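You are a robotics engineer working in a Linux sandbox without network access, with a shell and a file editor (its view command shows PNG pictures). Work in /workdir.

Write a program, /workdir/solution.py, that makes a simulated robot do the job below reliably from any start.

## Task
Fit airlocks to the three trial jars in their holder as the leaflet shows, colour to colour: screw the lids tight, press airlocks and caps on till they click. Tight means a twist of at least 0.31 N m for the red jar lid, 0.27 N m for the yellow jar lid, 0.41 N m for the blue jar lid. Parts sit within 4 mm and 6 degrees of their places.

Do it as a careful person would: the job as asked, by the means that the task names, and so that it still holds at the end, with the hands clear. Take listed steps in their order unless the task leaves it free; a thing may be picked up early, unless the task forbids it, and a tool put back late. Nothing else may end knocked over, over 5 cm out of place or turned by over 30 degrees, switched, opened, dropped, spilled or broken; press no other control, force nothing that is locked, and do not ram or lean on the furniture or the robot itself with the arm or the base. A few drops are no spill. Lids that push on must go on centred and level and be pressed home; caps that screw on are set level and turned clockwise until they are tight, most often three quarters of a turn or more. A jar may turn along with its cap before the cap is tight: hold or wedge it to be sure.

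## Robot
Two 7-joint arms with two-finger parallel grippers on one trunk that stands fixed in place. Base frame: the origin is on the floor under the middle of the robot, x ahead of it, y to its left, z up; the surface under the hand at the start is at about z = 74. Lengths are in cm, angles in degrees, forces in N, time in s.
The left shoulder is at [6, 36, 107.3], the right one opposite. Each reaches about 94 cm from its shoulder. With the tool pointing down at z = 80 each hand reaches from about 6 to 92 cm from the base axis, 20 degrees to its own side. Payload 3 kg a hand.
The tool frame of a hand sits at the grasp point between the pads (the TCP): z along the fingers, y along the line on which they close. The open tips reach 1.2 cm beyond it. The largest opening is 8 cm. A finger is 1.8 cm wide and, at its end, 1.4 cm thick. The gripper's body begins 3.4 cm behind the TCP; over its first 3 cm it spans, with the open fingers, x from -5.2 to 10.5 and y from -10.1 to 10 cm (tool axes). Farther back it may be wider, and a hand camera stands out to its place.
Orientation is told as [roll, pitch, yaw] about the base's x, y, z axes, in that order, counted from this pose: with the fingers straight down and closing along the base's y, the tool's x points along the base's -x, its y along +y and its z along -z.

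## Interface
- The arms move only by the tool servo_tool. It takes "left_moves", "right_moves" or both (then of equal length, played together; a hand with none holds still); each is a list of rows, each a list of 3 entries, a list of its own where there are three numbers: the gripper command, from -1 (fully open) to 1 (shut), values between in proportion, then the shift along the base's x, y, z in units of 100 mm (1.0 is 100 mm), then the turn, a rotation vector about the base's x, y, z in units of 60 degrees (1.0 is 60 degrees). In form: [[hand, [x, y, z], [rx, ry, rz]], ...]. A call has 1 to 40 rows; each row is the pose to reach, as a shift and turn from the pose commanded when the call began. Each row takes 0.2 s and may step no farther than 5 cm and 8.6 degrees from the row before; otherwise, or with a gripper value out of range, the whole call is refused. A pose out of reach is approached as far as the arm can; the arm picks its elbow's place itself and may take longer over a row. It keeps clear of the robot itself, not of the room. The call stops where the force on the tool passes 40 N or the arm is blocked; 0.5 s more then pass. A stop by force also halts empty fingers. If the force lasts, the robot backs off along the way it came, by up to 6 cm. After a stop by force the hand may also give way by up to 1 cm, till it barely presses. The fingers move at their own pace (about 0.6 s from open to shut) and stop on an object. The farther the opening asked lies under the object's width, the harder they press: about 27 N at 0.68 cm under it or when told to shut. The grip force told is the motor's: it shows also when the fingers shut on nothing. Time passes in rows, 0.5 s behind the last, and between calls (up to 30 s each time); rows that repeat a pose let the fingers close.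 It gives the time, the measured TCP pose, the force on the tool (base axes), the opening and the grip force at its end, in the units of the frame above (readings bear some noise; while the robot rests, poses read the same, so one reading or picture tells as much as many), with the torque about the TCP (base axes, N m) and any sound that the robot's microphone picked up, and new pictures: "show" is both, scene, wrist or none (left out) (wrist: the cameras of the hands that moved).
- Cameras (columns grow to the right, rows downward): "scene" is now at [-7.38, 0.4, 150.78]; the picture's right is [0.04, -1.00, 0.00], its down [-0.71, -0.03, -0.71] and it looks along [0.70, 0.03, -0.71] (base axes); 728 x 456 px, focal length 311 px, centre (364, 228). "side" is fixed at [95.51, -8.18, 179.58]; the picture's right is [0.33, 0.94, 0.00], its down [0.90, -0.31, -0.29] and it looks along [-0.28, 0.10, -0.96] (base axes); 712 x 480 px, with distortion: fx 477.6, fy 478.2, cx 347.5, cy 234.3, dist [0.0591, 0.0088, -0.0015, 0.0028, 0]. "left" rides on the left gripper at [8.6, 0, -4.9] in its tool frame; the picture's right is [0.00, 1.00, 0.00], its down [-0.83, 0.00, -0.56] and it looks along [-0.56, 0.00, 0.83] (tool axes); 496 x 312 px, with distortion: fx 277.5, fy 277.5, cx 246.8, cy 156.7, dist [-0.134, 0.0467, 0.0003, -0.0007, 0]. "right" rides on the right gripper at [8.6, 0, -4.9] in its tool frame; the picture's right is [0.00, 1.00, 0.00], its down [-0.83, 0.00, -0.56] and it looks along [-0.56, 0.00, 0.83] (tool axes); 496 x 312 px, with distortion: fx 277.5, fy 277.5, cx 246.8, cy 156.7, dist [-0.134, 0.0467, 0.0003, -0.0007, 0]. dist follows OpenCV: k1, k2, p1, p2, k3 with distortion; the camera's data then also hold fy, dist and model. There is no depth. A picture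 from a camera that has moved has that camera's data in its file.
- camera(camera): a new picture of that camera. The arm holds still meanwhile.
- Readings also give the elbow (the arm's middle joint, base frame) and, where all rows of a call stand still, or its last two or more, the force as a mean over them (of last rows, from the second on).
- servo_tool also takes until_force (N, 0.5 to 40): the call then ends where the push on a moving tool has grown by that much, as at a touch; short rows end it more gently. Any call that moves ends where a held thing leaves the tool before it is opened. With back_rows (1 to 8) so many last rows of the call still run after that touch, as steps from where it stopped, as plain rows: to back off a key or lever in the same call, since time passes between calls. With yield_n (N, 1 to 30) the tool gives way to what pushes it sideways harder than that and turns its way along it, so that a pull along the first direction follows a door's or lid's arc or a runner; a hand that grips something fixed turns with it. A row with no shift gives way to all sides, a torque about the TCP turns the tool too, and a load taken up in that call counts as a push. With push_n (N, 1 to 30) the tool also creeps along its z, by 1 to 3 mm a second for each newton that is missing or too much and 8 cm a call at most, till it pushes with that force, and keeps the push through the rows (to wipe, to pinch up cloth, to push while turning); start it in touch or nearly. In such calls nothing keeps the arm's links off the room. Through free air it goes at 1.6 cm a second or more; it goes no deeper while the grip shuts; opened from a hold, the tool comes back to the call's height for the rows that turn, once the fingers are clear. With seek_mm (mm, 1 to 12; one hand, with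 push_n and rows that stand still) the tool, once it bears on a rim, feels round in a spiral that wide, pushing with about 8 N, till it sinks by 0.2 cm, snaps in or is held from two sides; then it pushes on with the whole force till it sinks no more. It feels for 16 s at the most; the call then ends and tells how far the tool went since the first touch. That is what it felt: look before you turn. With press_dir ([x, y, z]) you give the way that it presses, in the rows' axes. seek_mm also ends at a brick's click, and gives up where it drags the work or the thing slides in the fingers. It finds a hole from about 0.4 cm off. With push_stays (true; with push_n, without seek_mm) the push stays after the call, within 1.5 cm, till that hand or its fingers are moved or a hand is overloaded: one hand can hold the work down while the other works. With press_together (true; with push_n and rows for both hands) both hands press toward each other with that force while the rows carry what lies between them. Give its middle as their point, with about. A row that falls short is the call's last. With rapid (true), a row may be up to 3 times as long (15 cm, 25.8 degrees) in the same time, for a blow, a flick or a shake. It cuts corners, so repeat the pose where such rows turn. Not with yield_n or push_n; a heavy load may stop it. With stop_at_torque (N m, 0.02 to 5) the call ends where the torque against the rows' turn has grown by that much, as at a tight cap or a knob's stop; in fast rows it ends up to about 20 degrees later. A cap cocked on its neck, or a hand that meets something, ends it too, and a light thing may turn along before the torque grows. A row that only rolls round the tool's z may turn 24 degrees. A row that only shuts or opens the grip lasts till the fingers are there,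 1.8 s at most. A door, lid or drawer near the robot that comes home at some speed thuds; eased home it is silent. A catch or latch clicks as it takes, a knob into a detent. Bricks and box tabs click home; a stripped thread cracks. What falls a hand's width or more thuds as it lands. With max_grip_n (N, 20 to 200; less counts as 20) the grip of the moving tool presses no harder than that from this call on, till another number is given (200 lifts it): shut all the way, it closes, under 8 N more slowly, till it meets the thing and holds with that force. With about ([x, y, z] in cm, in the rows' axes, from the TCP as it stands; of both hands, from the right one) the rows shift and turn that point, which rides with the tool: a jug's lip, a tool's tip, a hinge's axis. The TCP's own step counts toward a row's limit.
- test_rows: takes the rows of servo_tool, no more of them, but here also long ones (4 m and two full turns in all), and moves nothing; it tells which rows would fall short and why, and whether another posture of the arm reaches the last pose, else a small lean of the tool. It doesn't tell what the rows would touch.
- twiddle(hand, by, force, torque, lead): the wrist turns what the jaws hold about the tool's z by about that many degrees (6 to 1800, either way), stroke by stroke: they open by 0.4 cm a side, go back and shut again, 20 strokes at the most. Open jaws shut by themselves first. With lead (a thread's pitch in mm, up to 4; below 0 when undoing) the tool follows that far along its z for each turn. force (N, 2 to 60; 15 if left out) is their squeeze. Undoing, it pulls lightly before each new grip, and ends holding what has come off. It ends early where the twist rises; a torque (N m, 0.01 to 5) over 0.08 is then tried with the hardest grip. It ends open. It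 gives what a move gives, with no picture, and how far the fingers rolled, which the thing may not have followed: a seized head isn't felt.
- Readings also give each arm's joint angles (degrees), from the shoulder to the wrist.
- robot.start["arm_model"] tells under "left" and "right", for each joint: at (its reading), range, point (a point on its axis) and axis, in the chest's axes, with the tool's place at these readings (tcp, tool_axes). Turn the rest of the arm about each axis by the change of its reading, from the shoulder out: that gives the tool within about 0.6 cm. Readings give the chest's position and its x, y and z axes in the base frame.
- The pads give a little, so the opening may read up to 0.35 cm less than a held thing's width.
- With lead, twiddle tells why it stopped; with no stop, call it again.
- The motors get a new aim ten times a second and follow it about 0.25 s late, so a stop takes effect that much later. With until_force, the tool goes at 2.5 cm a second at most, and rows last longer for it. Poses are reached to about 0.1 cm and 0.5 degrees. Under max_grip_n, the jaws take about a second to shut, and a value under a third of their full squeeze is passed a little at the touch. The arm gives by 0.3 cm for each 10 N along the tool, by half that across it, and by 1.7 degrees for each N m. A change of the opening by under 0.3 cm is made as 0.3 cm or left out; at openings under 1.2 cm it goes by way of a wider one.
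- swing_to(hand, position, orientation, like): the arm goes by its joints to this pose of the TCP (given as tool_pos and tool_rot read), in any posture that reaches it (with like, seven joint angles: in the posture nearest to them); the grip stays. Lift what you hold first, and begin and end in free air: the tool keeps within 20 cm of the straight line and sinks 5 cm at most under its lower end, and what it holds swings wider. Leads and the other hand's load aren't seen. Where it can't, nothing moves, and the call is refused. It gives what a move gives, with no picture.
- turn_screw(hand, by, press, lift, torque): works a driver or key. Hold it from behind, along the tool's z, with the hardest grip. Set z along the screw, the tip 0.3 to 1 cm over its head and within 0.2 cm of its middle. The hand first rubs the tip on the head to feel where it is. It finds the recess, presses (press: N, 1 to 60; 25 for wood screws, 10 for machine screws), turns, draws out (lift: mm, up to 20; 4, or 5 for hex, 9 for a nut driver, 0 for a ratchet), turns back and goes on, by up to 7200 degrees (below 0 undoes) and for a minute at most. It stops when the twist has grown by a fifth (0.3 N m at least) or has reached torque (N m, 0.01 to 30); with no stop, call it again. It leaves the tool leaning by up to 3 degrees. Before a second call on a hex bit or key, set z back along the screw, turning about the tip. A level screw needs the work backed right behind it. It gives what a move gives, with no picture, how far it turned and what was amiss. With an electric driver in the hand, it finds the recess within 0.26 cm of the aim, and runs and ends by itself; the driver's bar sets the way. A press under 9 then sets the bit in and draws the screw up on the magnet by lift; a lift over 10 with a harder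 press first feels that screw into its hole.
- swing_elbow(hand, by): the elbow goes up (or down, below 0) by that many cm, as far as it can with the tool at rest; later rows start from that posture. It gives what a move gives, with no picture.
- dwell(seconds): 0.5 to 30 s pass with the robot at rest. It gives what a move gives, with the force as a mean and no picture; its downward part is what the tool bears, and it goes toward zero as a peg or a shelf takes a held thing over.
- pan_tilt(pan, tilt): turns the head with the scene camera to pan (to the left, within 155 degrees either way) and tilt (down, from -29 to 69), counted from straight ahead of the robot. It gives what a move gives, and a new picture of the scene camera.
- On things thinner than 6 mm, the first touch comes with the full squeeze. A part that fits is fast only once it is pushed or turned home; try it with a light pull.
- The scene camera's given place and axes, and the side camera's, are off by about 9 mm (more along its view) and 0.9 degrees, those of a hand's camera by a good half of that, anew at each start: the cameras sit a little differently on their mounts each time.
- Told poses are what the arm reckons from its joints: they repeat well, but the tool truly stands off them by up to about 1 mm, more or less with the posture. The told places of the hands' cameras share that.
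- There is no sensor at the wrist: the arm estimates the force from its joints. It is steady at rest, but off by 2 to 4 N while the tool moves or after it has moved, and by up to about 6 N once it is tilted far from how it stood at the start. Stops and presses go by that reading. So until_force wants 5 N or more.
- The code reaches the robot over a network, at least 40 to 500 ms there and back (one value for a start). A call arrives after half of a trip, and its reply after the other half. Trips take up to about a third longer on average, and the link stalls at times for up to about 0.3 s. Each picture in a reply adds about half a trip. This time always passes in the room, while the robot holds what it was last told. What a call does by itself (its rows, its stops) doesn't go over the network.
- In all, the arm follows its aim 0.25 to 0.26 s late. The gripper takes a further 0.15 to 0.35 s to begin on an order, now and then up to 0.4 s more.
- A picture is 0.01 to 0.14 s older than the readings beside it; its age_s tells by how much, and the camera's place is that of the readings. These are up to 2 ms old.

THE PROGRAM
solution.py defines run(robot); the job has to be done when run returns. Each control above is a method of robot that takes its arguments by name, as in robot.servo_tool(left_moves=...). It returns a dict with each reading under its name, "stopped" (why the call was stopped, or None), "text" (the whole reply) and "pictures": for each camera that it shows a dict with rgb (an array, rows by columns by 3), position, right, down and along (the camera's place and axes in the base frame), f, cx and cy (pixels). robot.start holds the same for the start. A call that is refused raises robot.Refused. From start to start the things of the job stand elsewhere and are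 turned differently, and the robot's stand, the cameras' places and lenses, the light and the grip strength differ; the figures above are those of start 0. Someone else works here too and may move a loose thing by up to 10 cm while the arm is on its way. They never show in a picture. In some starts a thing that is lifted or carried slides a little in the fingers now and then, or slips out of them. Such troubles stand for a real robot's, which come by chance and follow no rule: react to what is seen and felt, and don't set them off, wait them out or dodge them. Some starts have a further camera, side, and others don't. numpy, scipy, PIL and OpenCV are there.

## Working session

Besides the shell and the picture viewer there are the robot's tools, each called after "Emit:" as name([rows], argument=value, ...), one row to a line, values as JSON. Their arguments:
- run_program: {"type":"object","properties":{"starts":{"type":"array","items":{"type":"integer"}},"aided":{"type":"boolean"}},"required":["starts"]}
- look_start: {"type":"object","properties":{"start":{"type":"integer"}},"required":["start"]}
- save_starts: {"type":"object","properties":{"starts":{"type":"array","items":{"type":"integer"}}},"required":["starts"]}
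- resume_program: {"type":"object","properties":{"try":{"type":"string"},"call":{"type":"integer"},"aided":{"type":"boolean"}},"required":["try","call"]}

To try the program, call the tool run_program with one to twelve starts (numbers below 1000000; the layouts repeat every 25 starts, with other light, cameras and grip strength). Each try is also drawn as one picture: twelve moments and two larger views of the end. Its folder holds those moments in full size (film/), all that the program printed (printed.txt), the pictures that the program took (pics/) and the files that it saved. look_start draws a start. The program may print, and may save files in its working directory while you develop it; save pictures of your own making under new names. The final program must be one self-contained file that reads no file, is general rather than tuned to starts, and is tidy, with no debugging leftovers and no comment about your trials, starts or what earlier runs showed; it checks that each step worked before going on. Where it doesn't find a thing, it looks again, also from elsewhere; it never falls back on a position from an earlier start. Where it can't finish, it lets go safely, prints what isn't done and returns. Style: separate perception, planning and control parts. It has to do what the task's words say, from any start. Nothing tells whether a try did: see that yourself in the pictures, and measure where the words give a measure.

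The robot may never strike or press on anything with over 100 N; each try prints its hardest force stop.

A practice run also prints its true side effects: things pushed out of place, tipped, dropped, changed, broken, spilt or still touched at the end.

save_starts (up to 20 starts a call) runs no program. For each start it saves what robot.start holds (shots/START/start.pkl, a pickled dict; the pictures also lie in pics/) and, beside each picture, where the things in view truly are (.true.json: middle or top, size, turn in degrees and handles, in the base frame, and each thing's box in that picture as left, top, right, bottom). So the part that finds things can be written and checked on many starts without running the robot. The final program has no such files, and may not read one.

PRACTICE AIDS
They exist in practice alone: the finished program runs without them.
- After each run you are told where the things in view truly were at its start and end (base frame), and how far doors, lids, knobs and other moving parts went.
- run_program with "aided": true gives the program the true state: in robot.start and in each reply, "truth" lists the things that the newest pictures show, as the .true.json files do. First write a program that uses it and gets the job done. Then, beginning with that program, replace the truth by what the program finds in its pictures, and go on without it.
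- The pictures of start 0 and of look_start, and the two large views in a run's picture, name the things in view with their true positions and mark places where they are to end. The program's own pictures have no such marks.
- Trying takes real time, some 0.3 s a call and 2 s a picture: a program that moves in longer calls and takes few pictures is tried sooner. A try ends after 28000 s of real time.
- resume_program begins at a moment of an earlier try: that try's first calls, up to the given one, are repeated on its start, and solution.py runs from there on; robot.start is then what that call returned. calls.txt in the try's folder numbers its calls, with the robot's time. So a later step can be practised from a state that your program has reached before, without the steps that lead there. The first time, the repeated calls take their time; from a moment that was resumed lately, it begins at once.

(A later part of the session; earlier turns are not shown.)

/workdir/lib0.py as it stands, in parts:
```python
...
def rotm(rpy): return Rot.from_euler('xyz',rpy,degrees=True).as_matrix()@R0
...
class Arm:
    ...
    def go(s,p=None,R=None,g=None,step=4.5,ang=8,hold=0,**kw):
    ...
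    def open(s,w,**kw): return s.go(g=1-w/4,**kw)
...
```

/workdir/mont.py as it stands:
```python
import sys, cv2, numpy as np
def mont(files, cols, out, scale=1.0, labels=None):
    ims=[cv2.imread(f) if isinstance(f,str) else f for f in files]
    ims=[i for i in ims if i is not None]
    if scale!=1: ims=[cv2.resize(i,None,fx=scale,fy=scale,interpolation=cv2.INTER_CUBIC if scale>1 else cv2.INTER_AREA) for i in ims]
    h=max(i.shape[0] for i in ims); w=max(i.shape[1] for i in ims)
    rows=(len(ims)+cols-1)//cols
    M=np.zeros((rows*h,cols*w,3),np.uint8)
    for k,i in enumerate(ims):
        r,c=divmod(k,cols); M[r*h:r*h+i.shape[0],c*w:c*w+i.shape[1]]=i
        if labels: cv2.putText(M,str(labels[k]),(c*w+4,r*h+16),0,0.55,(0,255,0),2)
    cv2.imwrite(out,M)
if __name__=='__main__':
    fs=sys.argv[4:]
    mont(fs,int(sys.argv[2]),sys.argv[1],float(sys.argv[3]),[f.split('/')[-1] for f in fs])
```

View /workdir/v/a.png

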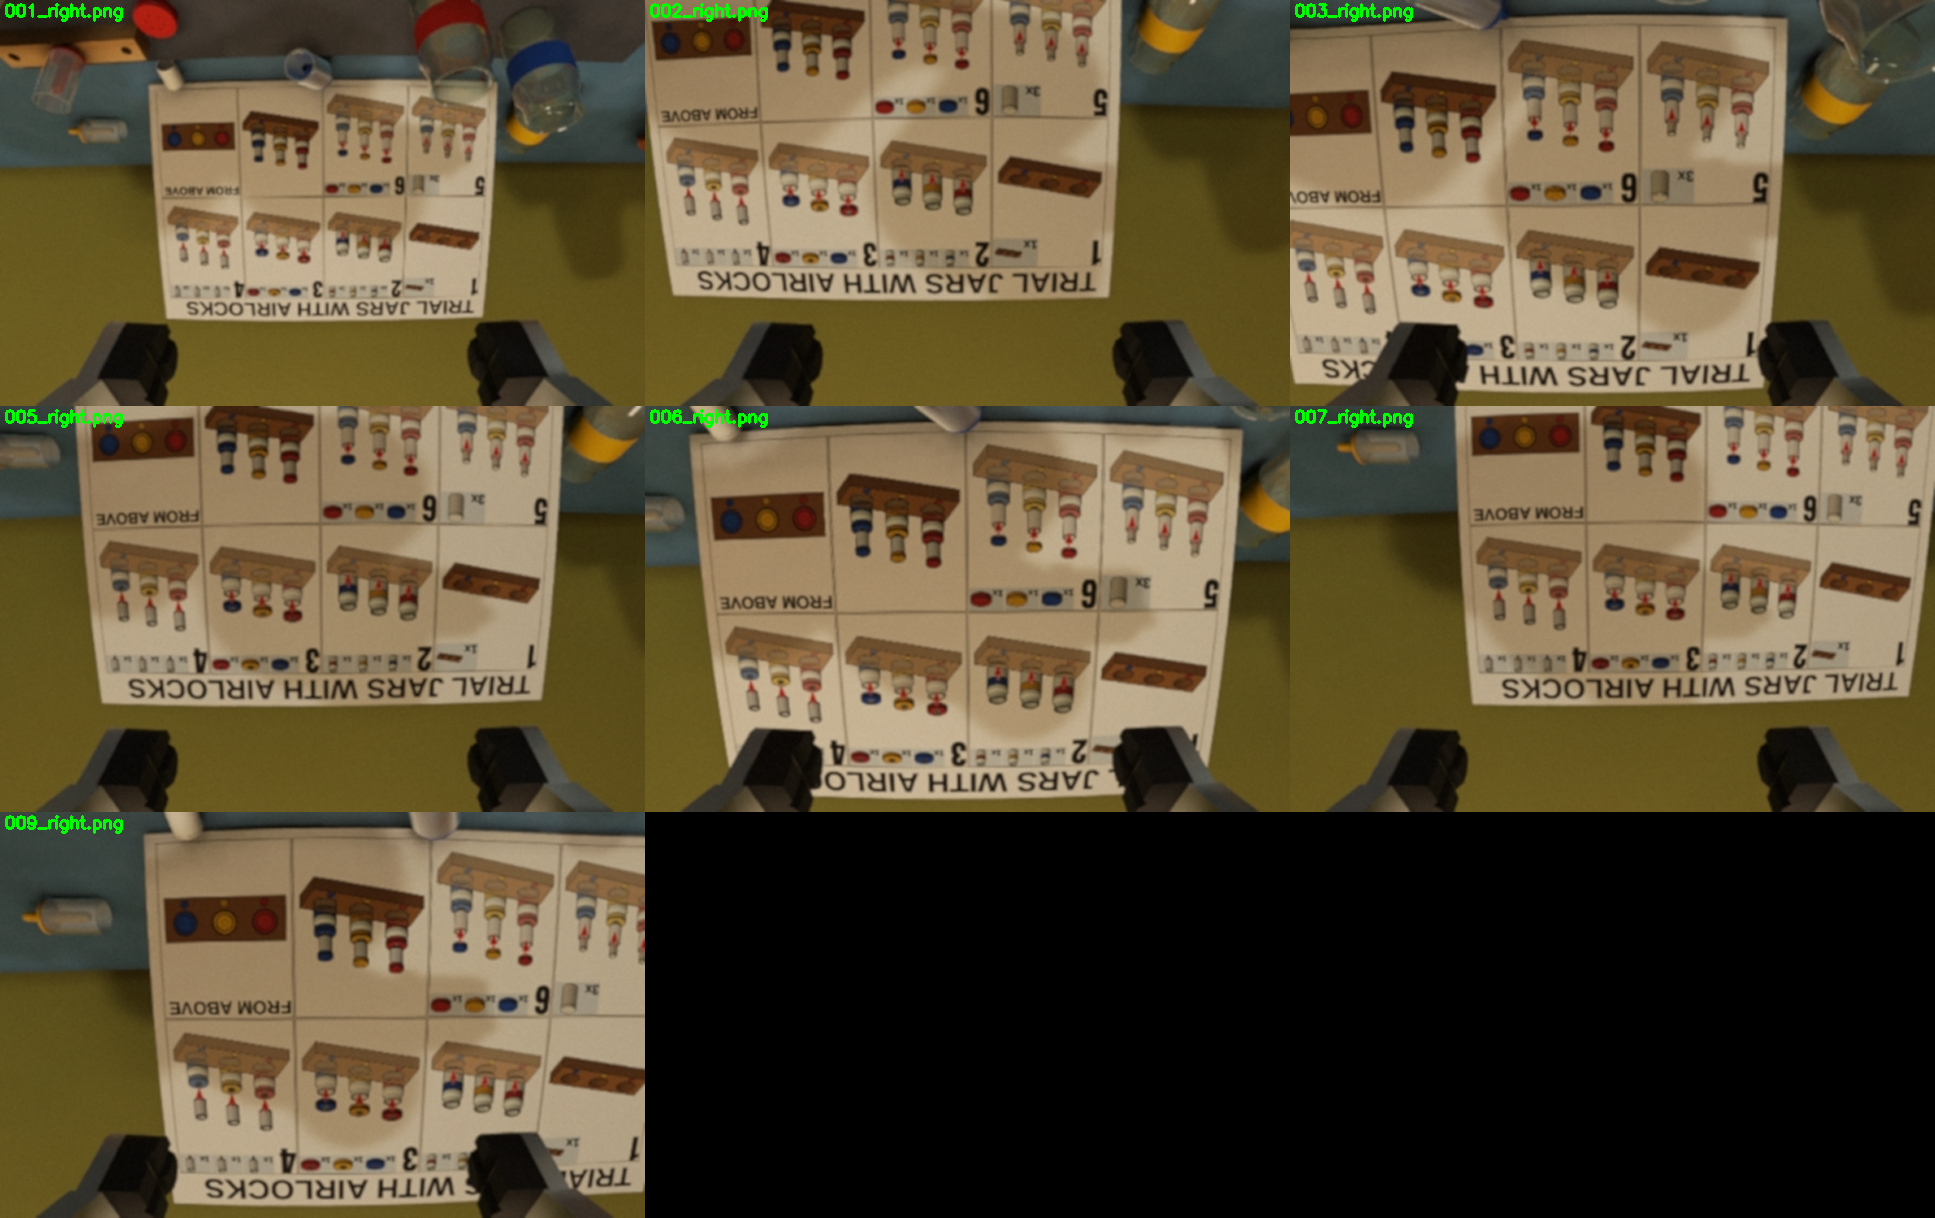

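```bash
cd /workdir; d=runs/003_start0; python3 mont.py v/a.png 2 1.9 $d/pics/01[0134]_right.png $d/pics/01[78]_left.png; python3 -c "
import cv2
a=cv2.imread('$d/pics/009_right.png')[::-1,::-1]; cv2.imwrite('v/b.png',cv2.resize(a[:,:400],None,fx=3,fy=3,interpolation=cv2.INTER_CUBIC))"
```

```text
(no output)
```

View /workdir/v/a.png

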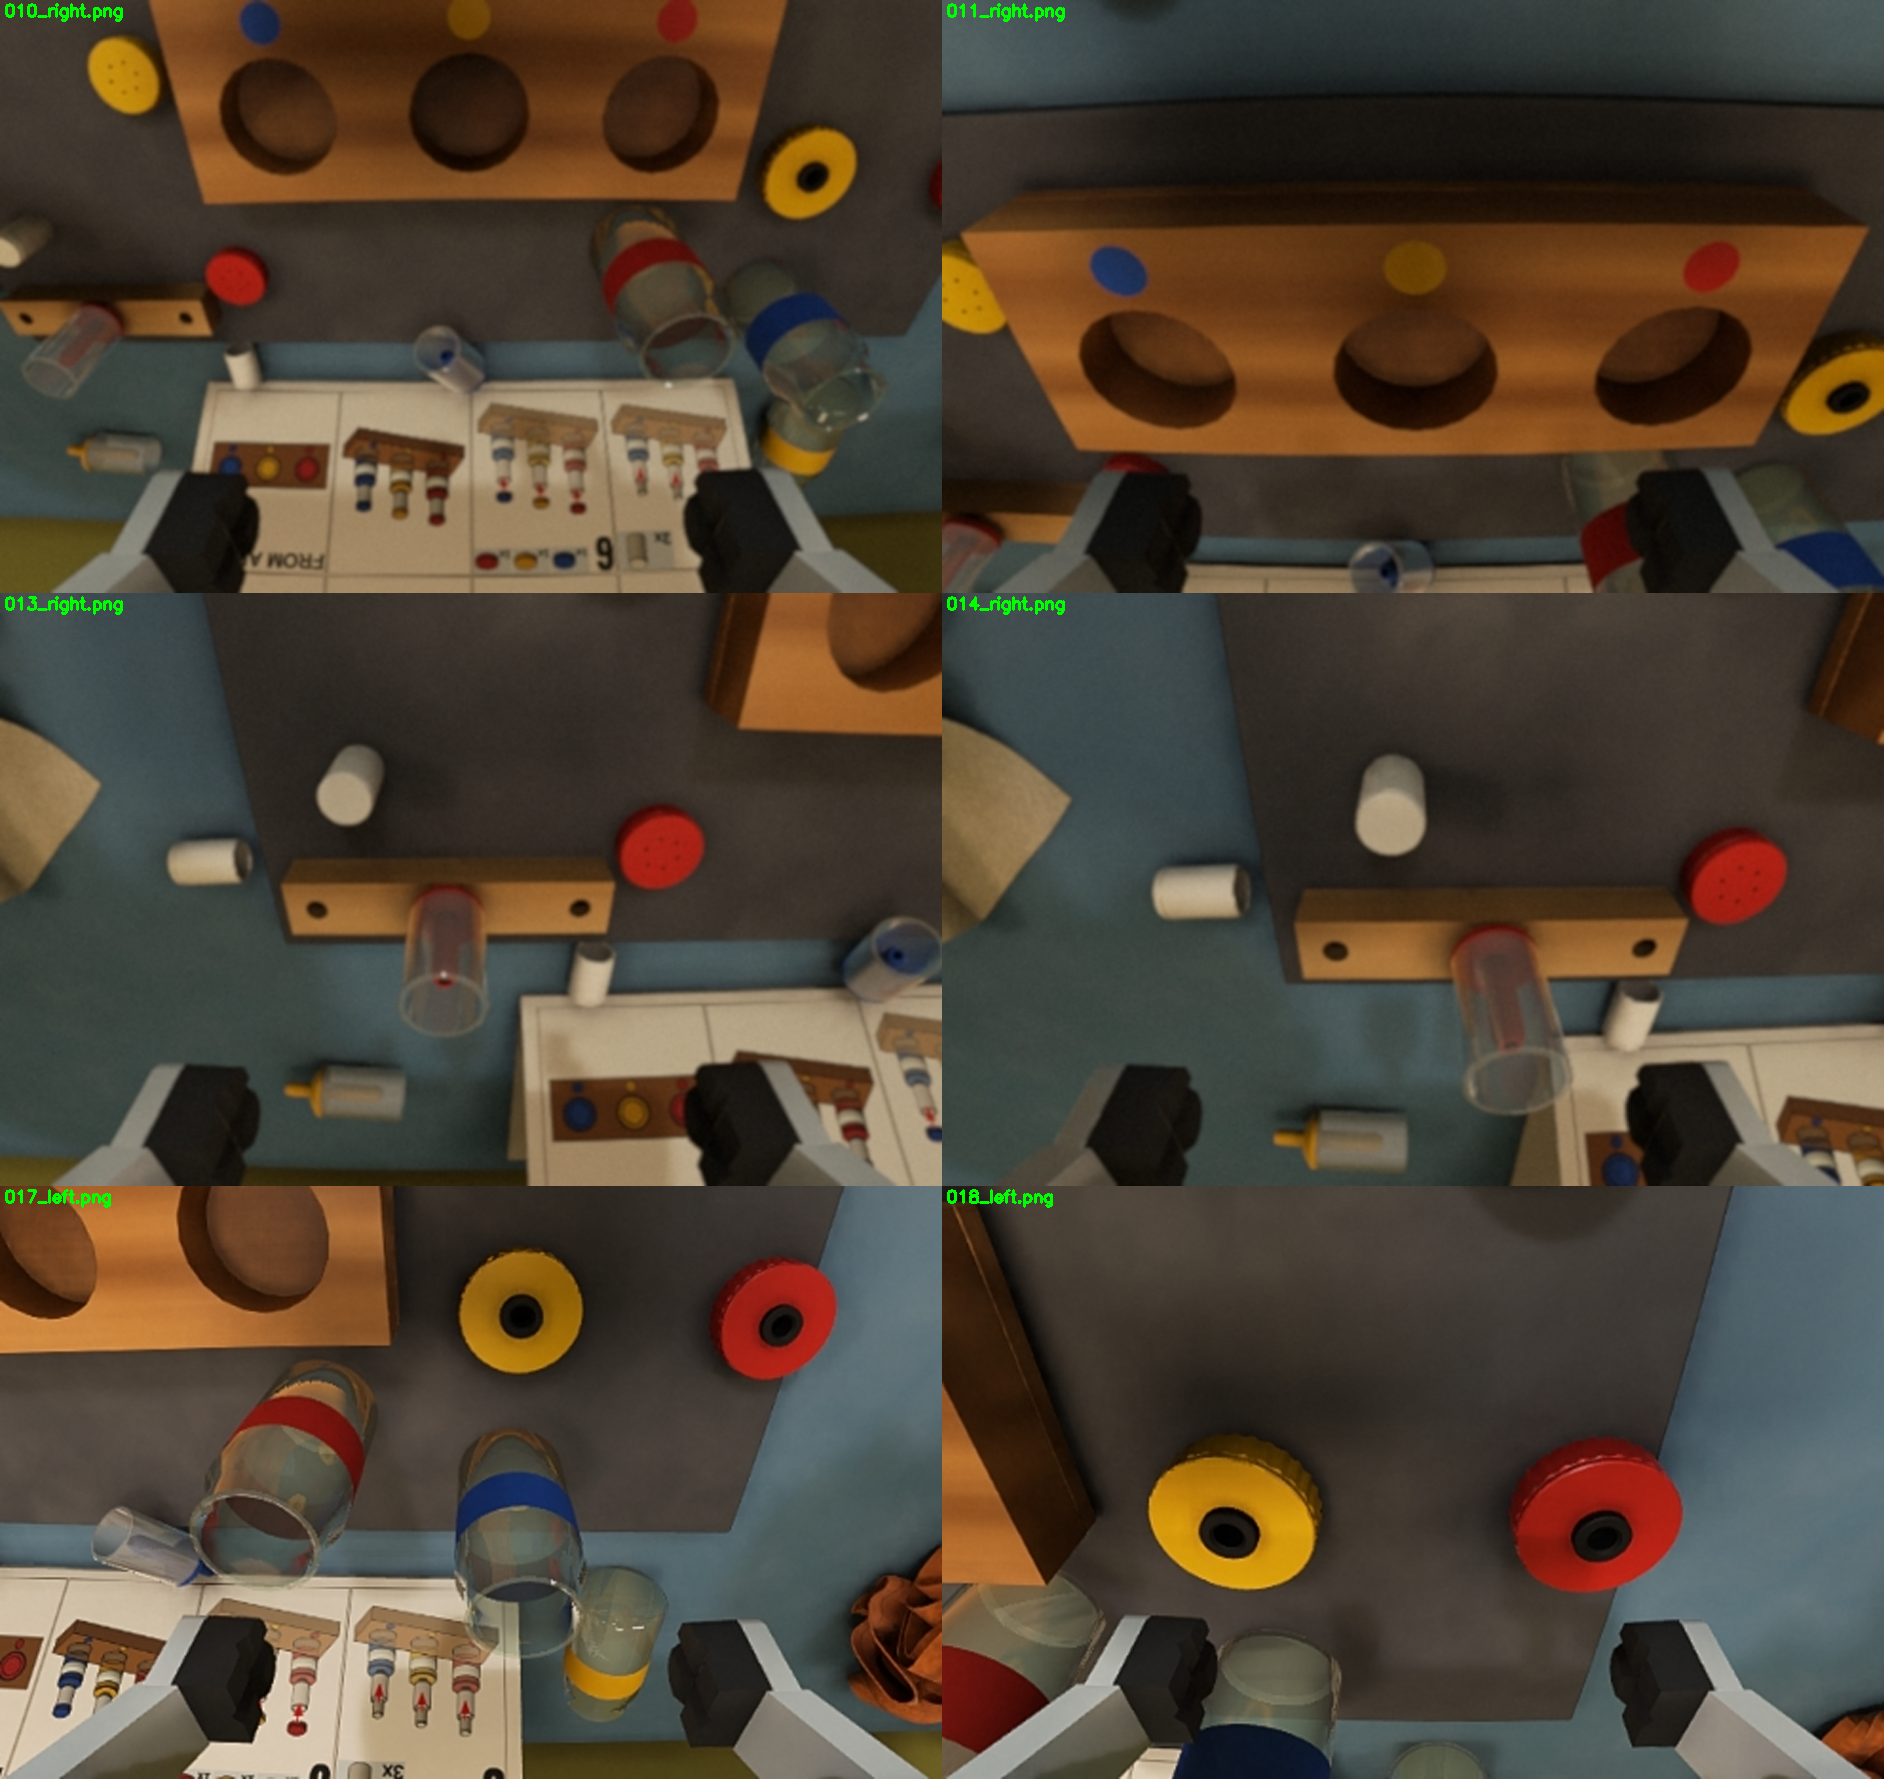

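View /workdir/v/b.png

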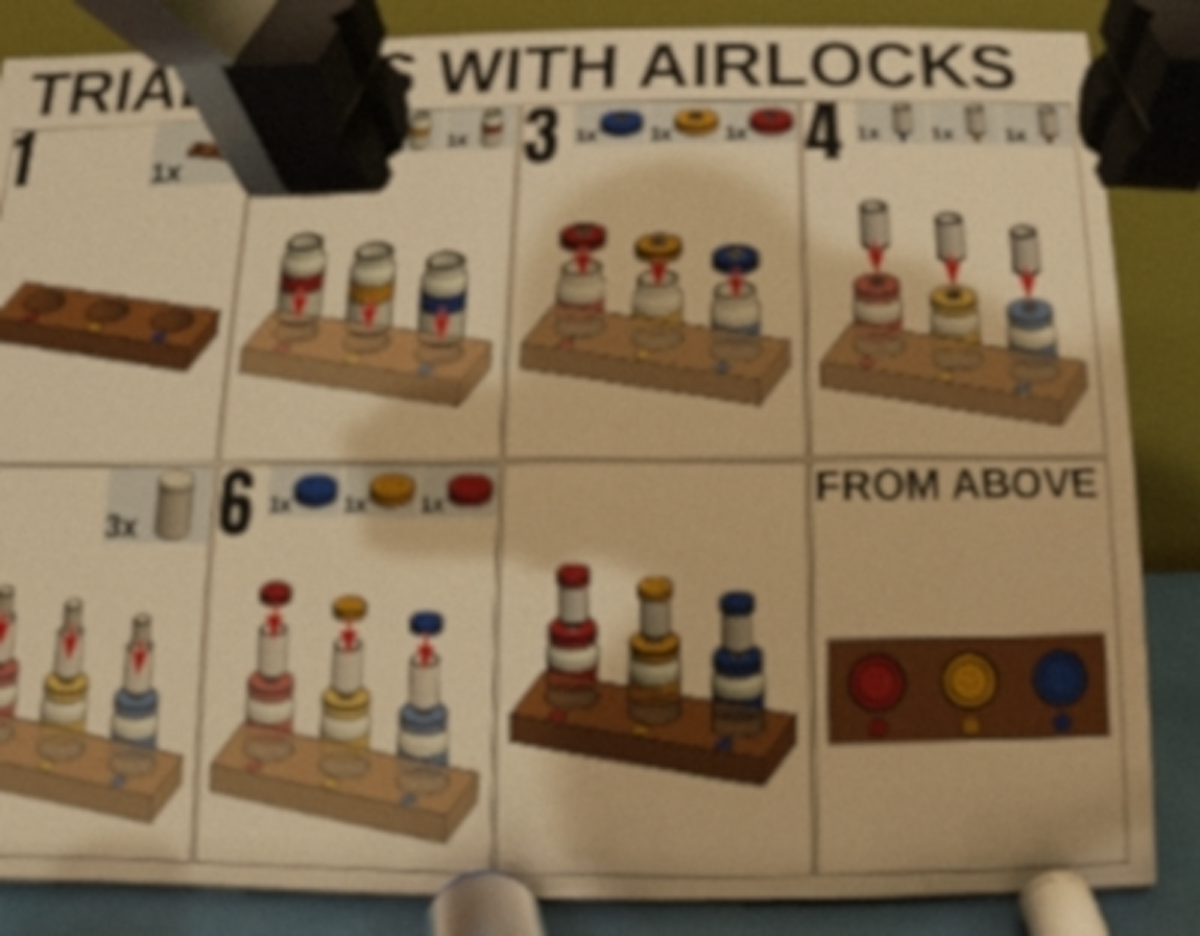

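```bash
cd /workdir; cat >> lib0.py <<'E'
def pose(az,tilt,flip=False):
    "tool leaning so that the fingers point toward azimuth az by tilt; camera behind/below unless flip"
    R=Rot.from_euler('z',az,degrees=True).as_matrix()@rotm([0,-tilt,0])
    return R@np.diag([-1.,-1,1]) if flip else R
def lookpose(target,dist,R):
    al=R@np.array([-0.5622,0,0.827]); return np.array(target)-al*dist-R@np.array([8.6,0,-4.9])
LOG=[]
def keep(o,cam,tag=''):
    LOG.append(dict(cam=cam,tag=tag,pic=o['pictures'][cam],o={k:v for k,v in o.items() if k not in('pictures','text')}))
def dump(): pickle.dump(LOG,open('log.pkl','wb'))
E
cat > ex1.py <<'E'
def run(robot):
    L=Arm(robot,'left'); R=Arm(robot,'right')
    L.go([58,40,108])
    for A,ys in ((R,(0,-45,-90,45,90)),(L,(0,45,90,-45,-90))):
        for yaw in ys:
            for tilt,d in ((-20,30),(10,26)):
                Rr=pose(yaw,tilt); p=lookpose([64,6,78.6],d,Rr)
                o=A.go(p,Rr,show='wrist',hold=1); keep(o,A.side,'cal')
        A.go([50,-30 if A is R else 35,108],rotm([0,0,0]))
    R.go([50,-10,108],rotm([0,0,0]))
    Rr=pose(-90,56); 
    L.go(lookpose([50,-10,112],32,Rr),Rr)
    for yaw in (0,90,45,-90):
        R.go([50,-10,108],rotm([0,0,yaw]),hold=1)
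        o=robot.camera(camera='left'); keep(o,'left','hand')
    R.go(g=1,hold=4); o=robot.camera(camera='left'); keep(o,'left','hand')
    print(o['text'])
    print(robot.test_rows(right_moves=[[-1,[4,0,0],[0,1,0]]]))
    dump()
E
cat lib0.py ex1.py > solution.py
```

```text
(no output)
```

Emit:
run_program(starts=[0], aided=true)

```text
start 0: the program ran to its end; ended at 83 s after 36 calls; force stops 0; side effects: none; picture: runs/004_start0/film.png
truly, at the start (base frame, cm): red trial jar middle [73.8, 16.3, 80.4], turned 172.0 degrees; white float middle [84.0, -11.3, 75.1], turned -92.0 degrees; yellow trial jar middle [90.6, 33.3, 76.7], turned -91.0 degrees; white float middle [76.7, -30.6, 75.1], turned 2.0 degrees; blue trial jar middle [77.5, 26.0, 80.4], turned -90.0 degrees; white float middle [72.1, -22.7, 76.6], turned 26.0 degrees; red jar lid middle [68.5, 37.9, 75.9], turned -17.0 degrees; red airlock middle [78.0, -19.0, 79.3], turned -90.0 degrees; red airlock cap middle [75.7, -9.3, 75.6], turned 15.0 degrees; yellow jar lid middle [68.5, 26.0, 75.9], turned -90.0 degrees; yellow airlock middle [94.2, -26.4, 75.7], turned -5.0 degrees; yellow airlock cap middle [62.8, -12.4, 75.6], turned 103.0 degrees; blue jar lid middle [55.6, 34.6, 75.9], turned 12.0 degrees; blue airlock middle [83.0, 5.1, 76.3], turned 15.0 degrees; blue airlock cap middle [50.5, -2.9, 74.6], turned 40.0 degrees; jar holder middle [64.0, 6.0, 76.8], turned -90.0 degrees
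truly, at the end (base frame, cm): red trial jar middle [73.8, 16.3, 80.4], turned 172.0 degrees; white float middle [84.0, -11.3, 75.1], turned -92.0 degrees; yellow trial jar middle [90.6, 33.3, 76.7], turned -91.0 degrees; white float middle [76.7, -30.6, 75.1], turned 2.0 degrees; blue trial jar middle [77.5, 26.0, 80.4], turned -90.0 degrees; white float middle [72.1, -22.7, 76.6], turned 26.0 degrees; red jar lid middle [68.5, 37.9, 75.9], turned -17.0 degrees; red airlock middle [78.0, -19.0, 79.3], turned -90.0 degrees; red airlock cap middle [75.7, -9.3, 75.6], turned 15.0 degrees; yellow jar lid middle [68.5, 26.0, 75.9], turned -90.0 degrees; yellow airlock middle [94.2, -26.4, 75.7], turned -5.0 degrees; yellow airlock cap middle [62.8, -12.4, 75.6], turned 103.0 degrees; blue jar lid middle [55.6, 34.6, 75.9], turned 12.0 degrees; blue airlock middle [83.0, 5.1, 76.3], turned 15.0 degrees; blue airlock cap middle [50.5, -2.9, 74.6], turned 40.0 degrees; jar holder middle [64.0, 6.0, 76.8], turned -90.0 degrees
ght hand would fall short: row 1 (row 1: the arm is stretched; short by 22.1 cm and 33.0 degrees; no clear posture reaches the last pose from here)', 'right hand would fall short': 'row 1 (row 1: the arm is stretched; short by 22.1 cm and 33.0 degrees; no clear posture reaches the last pose from here)', 'truth': [{'name': 'red trial jar', 'centre': [73.8, 16.3, 80.4], 'size': [5.6, 5.6, 10.8], 'yaw': 172.0, 'tilt': 0, 'foot_top_z': [75.0, 85.8]}, {'name': 'white float', 'centre': [84.0, -11.3, 75.1], 'size': [2.1, 2.1, 3.3], 'yaw': -92.0, 'tilt': 90, 'foot_top_z': [73.8, 76.3]}, {'name': 'yellow trial jar', 'centre': [90.6, 33.3, 76.7], 'size': [5.6, 5.6, 10.8], 'yaw': -91.0, 'tilt': 90, 'foot_top_z': [73.4, 80.1]}, {'name': 'white float', 'centre': [76.7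, -30.6, 75.1], 'size': [2.1, 2.1, 3.3], 'yaw': 2.0, 'tilt': 90, 'foot_top_z': [73.9, 76.2]}, {'name': 'blue trial jar', 'centre': [77.5, 26.0, 80.4], 'size': [5.6, 5.6, 10.8], 'yaw': -90.0, 'tilt': 0, 'foot_top_z': [75.0, 85.8]}, {'name': 'white float', 'centre': [72.1, -22.7, 76.6], 'size': [2.1, 2.1, 3.3], 'yaw': 26.0, 'tilt': 0, 'foot_top_z': [75.0, 78.3]}, {'name': 'red jar lid', 'centre': [68.5, 37.9, 75.9], 'size': [5.5, 5.5, 1.9], 'yaw': -17.0, 'tilt': 0, 'foot_top_z': [75.0, 76.9]}, {'name': 'red airlock', 'centre': [78.0, -19.0, 79.3], 'size': [3.3, 3.3, 7.8], 'yaw': -90.0, 'tilt': 0, 'foot_top_z': [75.4, 83.2]}, {'name': 'red airlock cap', 'centre': [75.7, -9.3, 75.6], 'size': [3.9, 3.9, 1.2], 'yaw': 15.0, 'tilt': 0, 'foot_top_z': [75.0, 76.2]}, {'name': 'yellow jar lid', 'centre': [68.5, 26.0, 75.9], 'size': [5.5, 5.5, 1.9], 'yaw': -90.0, 'tilt': 0, 'foot_top_z': [75.0, 76.9]}, {'name': 'yellow airlock', 'centre': [94.2, -26.4, 75.7], 'size': [3.3, 3.3, 7.8], 'yaw': -5.0, 'tilt': 90, 'foot_top_z': [73.9, 77.4]}, {'name': 'yellow airlock cap', 'centre': [62.8, -12.4, 75.6], 'size': [3.9, 3.9, 1.2], 'yaw': 103.0, 'tilt': 0, 'foot_top_z': [75.0, 76.2]}, {'name': 'blue jar lid', 'centre': [55.6, 34.6, 75.9], 'size': [5.5, 5.5, 1.9], 'yaw': 12.0, 'tilt': 22, 'foot_top_z': [73.8, 77.9]}, {'name': 'blue airlock', 'centre': [83.0, 5.1, 76.3], 'size': [3.3, 3.3, 7.8], 'yaw': 15.0, 'tilt': 61, 'foot_top_z': [72.9, 79.7]}, {'name': 'blue airlock cap', 'centre': [50.5, -2.9, 74.6], 'size': [3.9, 3.9, 1.2], 'yaw': 40.0, 'tilt': 0, 'foot_top_z': [74.0, 75.2]}, {'name': 'jar holder', 'centre': [64.0, 6.0, 76.8], 'size': [29.0, 10.4, 3.6], 'yaw': -90.0, 'tilt': 0, 'foot_top_z': [75.0, 78.6]}], 'pictures': {}}
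```

```bash
cd /workdir; d=$(ls -d runs/*|tail -1); ls $d; tail -5 $d/printed.txt | cut -c1-1500; python3 - <<E
import pickle
from mont import *
L=pickle.load(open('$d/log.pkl','rb'))
mont([l['pic']['rgb'][::-1,::-1,::-1].copy() for l in L if l['tag']=='hand'],3,'v/a.png',1.2)
mont([l['pic']['rgb'][:,:,::-1].copy() for l in L if l['tag']=='cal'],5,'v/b.png',0.6)
E
```

```text
calls.txt
film
film.png
log.pkl
pics
printed.txt
solution.py
right t 73.7 -> [ 50 -10 108] [ 0.  0. 45.] at [ 49.99  -9.97 108.03] [ 0.1  0.1 45. ] w 7.99 f [-0.3  1.2  0.2] m [-0.05 -0.03  0.18] q [123.9, 37.1, -105.0, 122.3, 37.5, 73.1, -42.4] None
right t 78.7 -> [ 50 -10 108] [  0.   0. -90.] at [ 50.03  -9.97 108.01] [  0.    0.  -90.2] w 7.99 f [-0.1  0.5 -0.7] m [ 0.04 -0.1  -0.04] q [113.3, 63.7, -108.0, 119.7, 58.5, 91.3, 79.2] None
right t 81.6 -> [ 50. -10. 108.] [  0.   0. -90.] at [ 50.02  -9.98 108.01] [ -0.1   0.  -90.1] w 0.0 f [-0.2  0.6 -0.7] m [ 0.04 -0.12 -0.02] q [113.3, 63.7, -108.0, 119.7, 58.5, 91.3, 79.1] None
taken
{'stopped': None, 'text': 'right hand would fall short: row 1 (row 1: the arm is stretched; short by 22.1 cm and 33.0 degrees; no clear posture reaches the last pose from here)', 'right hand would fall short': 'row 1 (row 1: the arm is stretched; short by 22.1 cm and 33.0 degrees; no clear posture reaches the last pose from here)', 'truth': [{'name': 'red trial jar', 'centre': [73.8, 16.3, 80.4], 'size': [5.6, 5.6, 10.8], 'yaw': 172.0, 'tilt': 0, 'foot_top_z': [75.0, 85.8]}, {'name': 'white float', 'centre': [84.0, -11.3, 75.1], 'size': [2.1, 2.1, 3.3], 'yaw': -92.0, 'tilt': 90, 'foot_top_z': [73.8, 76.3]}, {'name': 'yellow trial jar', 'centre': [90.6, 33.3, 76.7], 'size': [5.6, 5.6, 10.8], 'yaw': -91.0, 'tilt': 90, 'foot_top_z': [73.4, 80.1]}, {'name': 'white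 float', 'centre': [76.7, -30.6, 75.1], 'size': [2.1, 2.1, 3.3], 'yaw': 2.0, 'tilt': 90, 'foot_top_z': [73.9, 76.2]}, {'name': 'blue trial jar', 'centre': [77.5, 26.0, 80.4], 'size': [5.6, 5.6, 10.8], 'yaw': -90.0, 'tilt': 0, 'foot_top_z': [75.0, 85.8]}, {'name': 'white float', 'centre': [72.1, -22.7, 76.6], 'size': [2.1, 2.1, 3.3], 'yaw': 26.0, 'tilt': 0, 'foot_top_z': [75.0, 78.3]}, {'name': 'red jar lid', 'centre': [68.5, 37.9, 75.9], 'size': [5.5, 5.5, 1.9], 'yaw': -17.0, 'tilt': 0, 'foot_top_z': [75.0, 76.9]}, {'name': 'red airlock', 'centre': [78.0, -19.0, 79.3], 'size': [3.3, 3.3, 7.8], 'yaw': -90.0, 'tilt': 0, 'foot_top_z': [75.4, 83.2]}, {'name': 'red airlock cap', 'centre': [75.7, -9.3, 75.6], 'size': [3.9, 3.9
```

View /workdir/v/a.png

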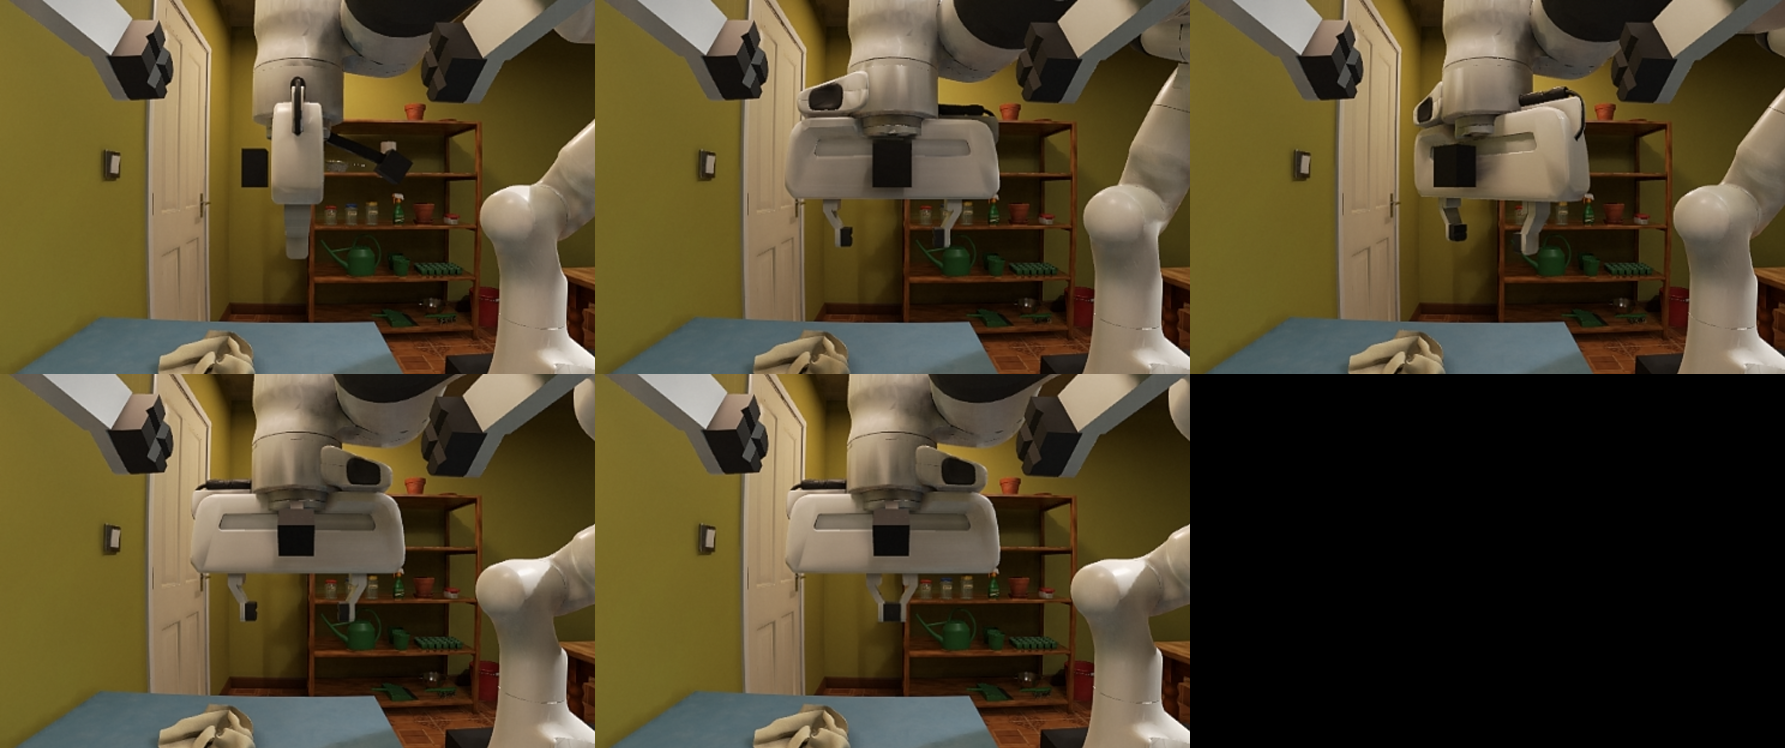

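View /workdir/v/b.png

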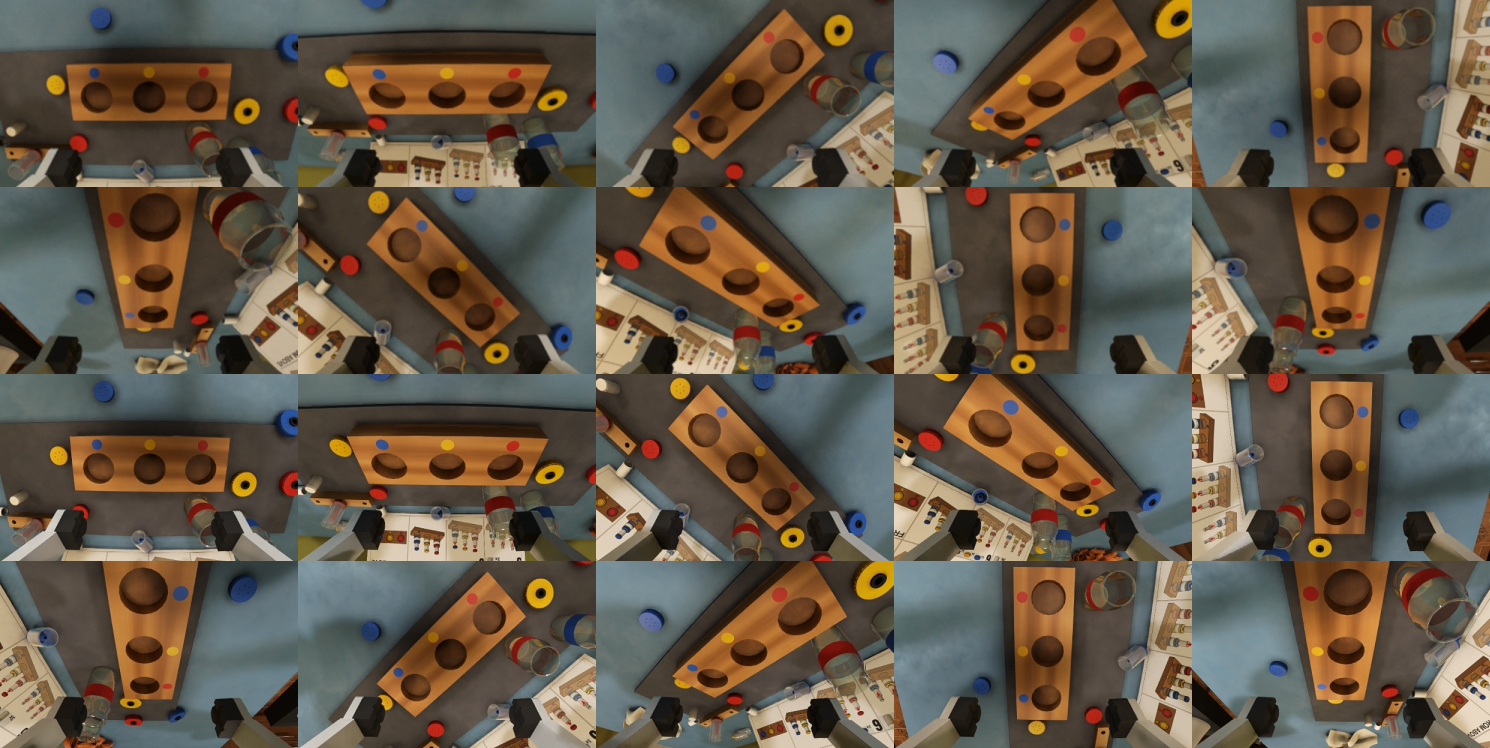

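```bash
cd /workdir; grep -E "^(right|left) t" runs/004_start0/printed.txt | sed -E 's/ w [0-9.]+ f.* q / q /' | cut -c1-190
```

```text
left t 1.2 -> [ 58  40 108] [0. 0. 0.] at [ 58.    39.99 108.02] [-0.1  0.   0. ] q [-1.2, -4.8, -3.1, 122.9, -0.2, 62.0, -4.3] None
right t 3.3 -> [ 63.04   6.   100.14] [ 0. 20.  0.] at [ 63.06   6.   100.13] [-0.1 20.2  0. ] q [28.3, 48.4, 8.8, 54.2, 4.8, 94.4, 34.9] None
right t 5.4 -> [55.19  6.   93.9 ] [  0. -10.   0.] at [55.17  5.95 93.94] [ -0.  -10.1  -0.1] q [38.4, 22.2, 3.3, 110.8, -12.4, 40.1, 50.4] None
right t 8.0 -> [ 63.32   6.68 100.14] [ -0.  20. -45.] at [ 63.37   6.62 100.15] [ -0.   19.9 -45.2] q [28.2, 36.7, 5.0, 76.1, 17.2, 72.5, 71.7] None
right t 10.1 -> [57.77 12.23 93.9 ] [  0. -10. -45.] at [57.77 12.28 93.94] [  0. -10. -45.] q [48.8, 35.8, -4.6, 86.7, -8.6, 57.9, 94.7] None
right t 12.7 -> [ 64.     6.96 100.14] [  0.  20. -90.] at [ 64.02   6.9  100.15] [  0.   20.1 -90.1] q [34.8, 28.7, -1.6, 92.0, 23.0, 50.1, 110.2] None
right t 15.2 -> [64.   14.81 93.9 ] [  0. -10. -90.] at [64.03 14.87 93.92] [  0.  -10.1 -89.9] q [64.4, 75.0, -67.3, 38.5, 54.2, 93.3, 119.1] None
right t 20.1 -> [ 63.32   5.32 100.14] [ 0. 20. 45.] at [ 63.33   5.28 100.11] [-0.1 19.9 45.1] q [58.2, 63.0, -55.1, 43.4, 39.4, 107.3, -22.3] None
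right t 22.3 -> [57.77 -0.23 93.9 ] [  0. -10.  45.] at [57.74 -0.24 93.91] [  0.1 -10.   44.9] q [94.9, 41.9, -67.3, 113.0, 54.9, 50.7, -44.6] None
right t 25.0 -> [ 64.     5.04 100.14] [ 0. 20. 90.] at [ 64.07   5.01 100.1 ] [ 0.2 20.  90.2] q [70.8, 57.2, -57.7, 62.4, 27.4, 89.3, -67.1] None
right t 27.0 -> [64.   -2.81 93.9 ] [  0. -10.  90.] at [64.01 -2.9  93.92] [-0.  -9.9 90. ] q [72.5, 40.0, -53.2, 100.1, 48.4, 58.7, -90.2] None
right t 30.6 -> [ 50 -30 108] [0. 0. 0.] at [ 49.99 -29.94 107.94] [ 0.  -0.3 -0.2] q [115.6, 44.0, -118.4, 134.5, 39.5, 74.1, -23.5] None
left t 33.4 -> [ 63.04   6.   100.14] [ 0. 20.  0.] at [ 62.99   5.89 100.16] [-0.1 20.  -0. ] q [17.0, 32.6, 10.8, 80.7, 3.2, 85.0, 26.3] None
left t 35.4 -> [55.19  6.   93.9 ] [  0. -10.   0.] at [55.15  6.03 93.94] [ -0.2 -10.2   0.1] q [23.7, 11.6, 8.3, 127.3, -12.6, 33.1, 41.9] None
left t 38.1 -> [ 63.32   5.32 100.14] [ 0. 20. 45.] at [ 63.37   5.28 100.17] [ 0.  20.1 45.1] q [16.8, 25.9, 7.7, 93.0, 16.4, 69.5, 62.2] None
left t 40.1 -> [57.77 -0.23 93.9 ] [  0. -10.  45.] at [57.78 -0.27 93.96] [ -0.1 -10.2  45.2] q [36.0, 22.3, 1.1, 108.8, -14.1, 48.3, 91.6] None
left t 42.9 -> [ 64.     5.04 100.14] [ 0. 20. 90.] at [ 64.     5.03 100.19] [ 0.2 20.3 90.3] q [21.8, 19.0, 3.0, 106.3, 23.5, 48.6, 100.1] None
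left t 45.0 -> [64.   -2.81 93.9 ] [  0. -10.  90.] at [64.   -2.77 93.97] [ -0.1 -10.1  90.1] q [58.2, 41.2, -29.9, 82.6, 11.7, 66.4, 118.7] None
left t 49.9 -> [ 63.32   6.68 100.14] [ -0.  20. -45.] at [ 63.28   6.64 100.15] [ -0.2  20.  -45.1] q [33.7, 33.3, -6.6, 78.9, -2.1, 87.2, -17.0] None
left t 51.9 -> [57.77 12.23 93.9 ] [  0. -10. -45.] at [57.79 12.23 93.89] [ -0.1 -10.  -45.2] q [28.9, 10.6, -4.6, 129.1, 8.6, 31.3, -27.7] None
left t 54.5 -> [ 64.     6.96 100.14] [  0.  20. -90.] at [ 63.97   6.96 100.17] [  0.   20.  -89.7] q [35.9, 27.3, -5.6, 89.9, -15.0, 74.0, -53.4] None
left t 56.8 -> [64.   14.81 93.9 ] [  0. -10. -90.] at [64.01 14.84 93.93] [ -0.   -9.7 -90. ] q [17.8, 19.5, 0.5, 113.7, 13.0, 44.6, -80.8] None
left t 60.3 -> [ 50  35 108] [0. 0. 0.] at [ 49.99  35.   108.05] [ 0.  -0.1  0.2] q [8.5, -19.2, -6.7, 137.6, -2.5, 61.4, 3.6] None
right t 62.2 -> [ 50 -10 108] [0. 0. 0.] at [ 49.98  -9.96 107.98] [-0.4 -0.2 -0.2] q [119.6, 47.8, -105.2, 121.4, 46.3, 79.2, -3.2] None
left t 65.6 -> [ 50.    13.13 116.27] [  0. -56. -90.] at [ 49.98  13.03 116.29] [  0.7 -55.9 -90.7] q [56.6, -24.1, -39.2, 136.0, 48.7, 53.9, -99.6] None
right t 66.9 -> [ 50 -10 108] [0. 0. 0.] at [ 49.98 -10.01 107.99] [-0.2 -0.2 -0.1] q [119.7, 47.7, -105.3, 121.5, 46.4, 79.1, -3.4] None
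right t 70.9 -> [ 50 -10 108] [ 0.  0. 90.] at [ 50.   -10.03 108.02] [ 0.1  0.2 90. ] q [129.9, 27.0, -107.0, 123.4, 27.8, 67.8, -80.4] None
right t 73.7 -> [ 50 -10 108] [ 0.  0. 45.] at [ 49.99  -9.97 108.03] [ 0.1  0.1 45. ] q [123.9, 37.1, -105.0, 122.3, 37.5, 73.1, -42.4] None
right t 78.7 -> [ 50 -10 108] [  0.   0. -90.] at [ 50.03  -9.97 108.01] [  0.    0.  -90.2] q [113.3, 63.7, -108.0, 119.7, 58.5, 91.3, 79.2] None
right t 81.6 -> [ 50. -10. 108.] [  0.   0. -90.] at [ 50.02  -9.98 108.01] [ -0.1   0.  -90.1] q [113.3, 63.7, -108.0, 119.7, 58.5, 91.3, 79.1] None
```

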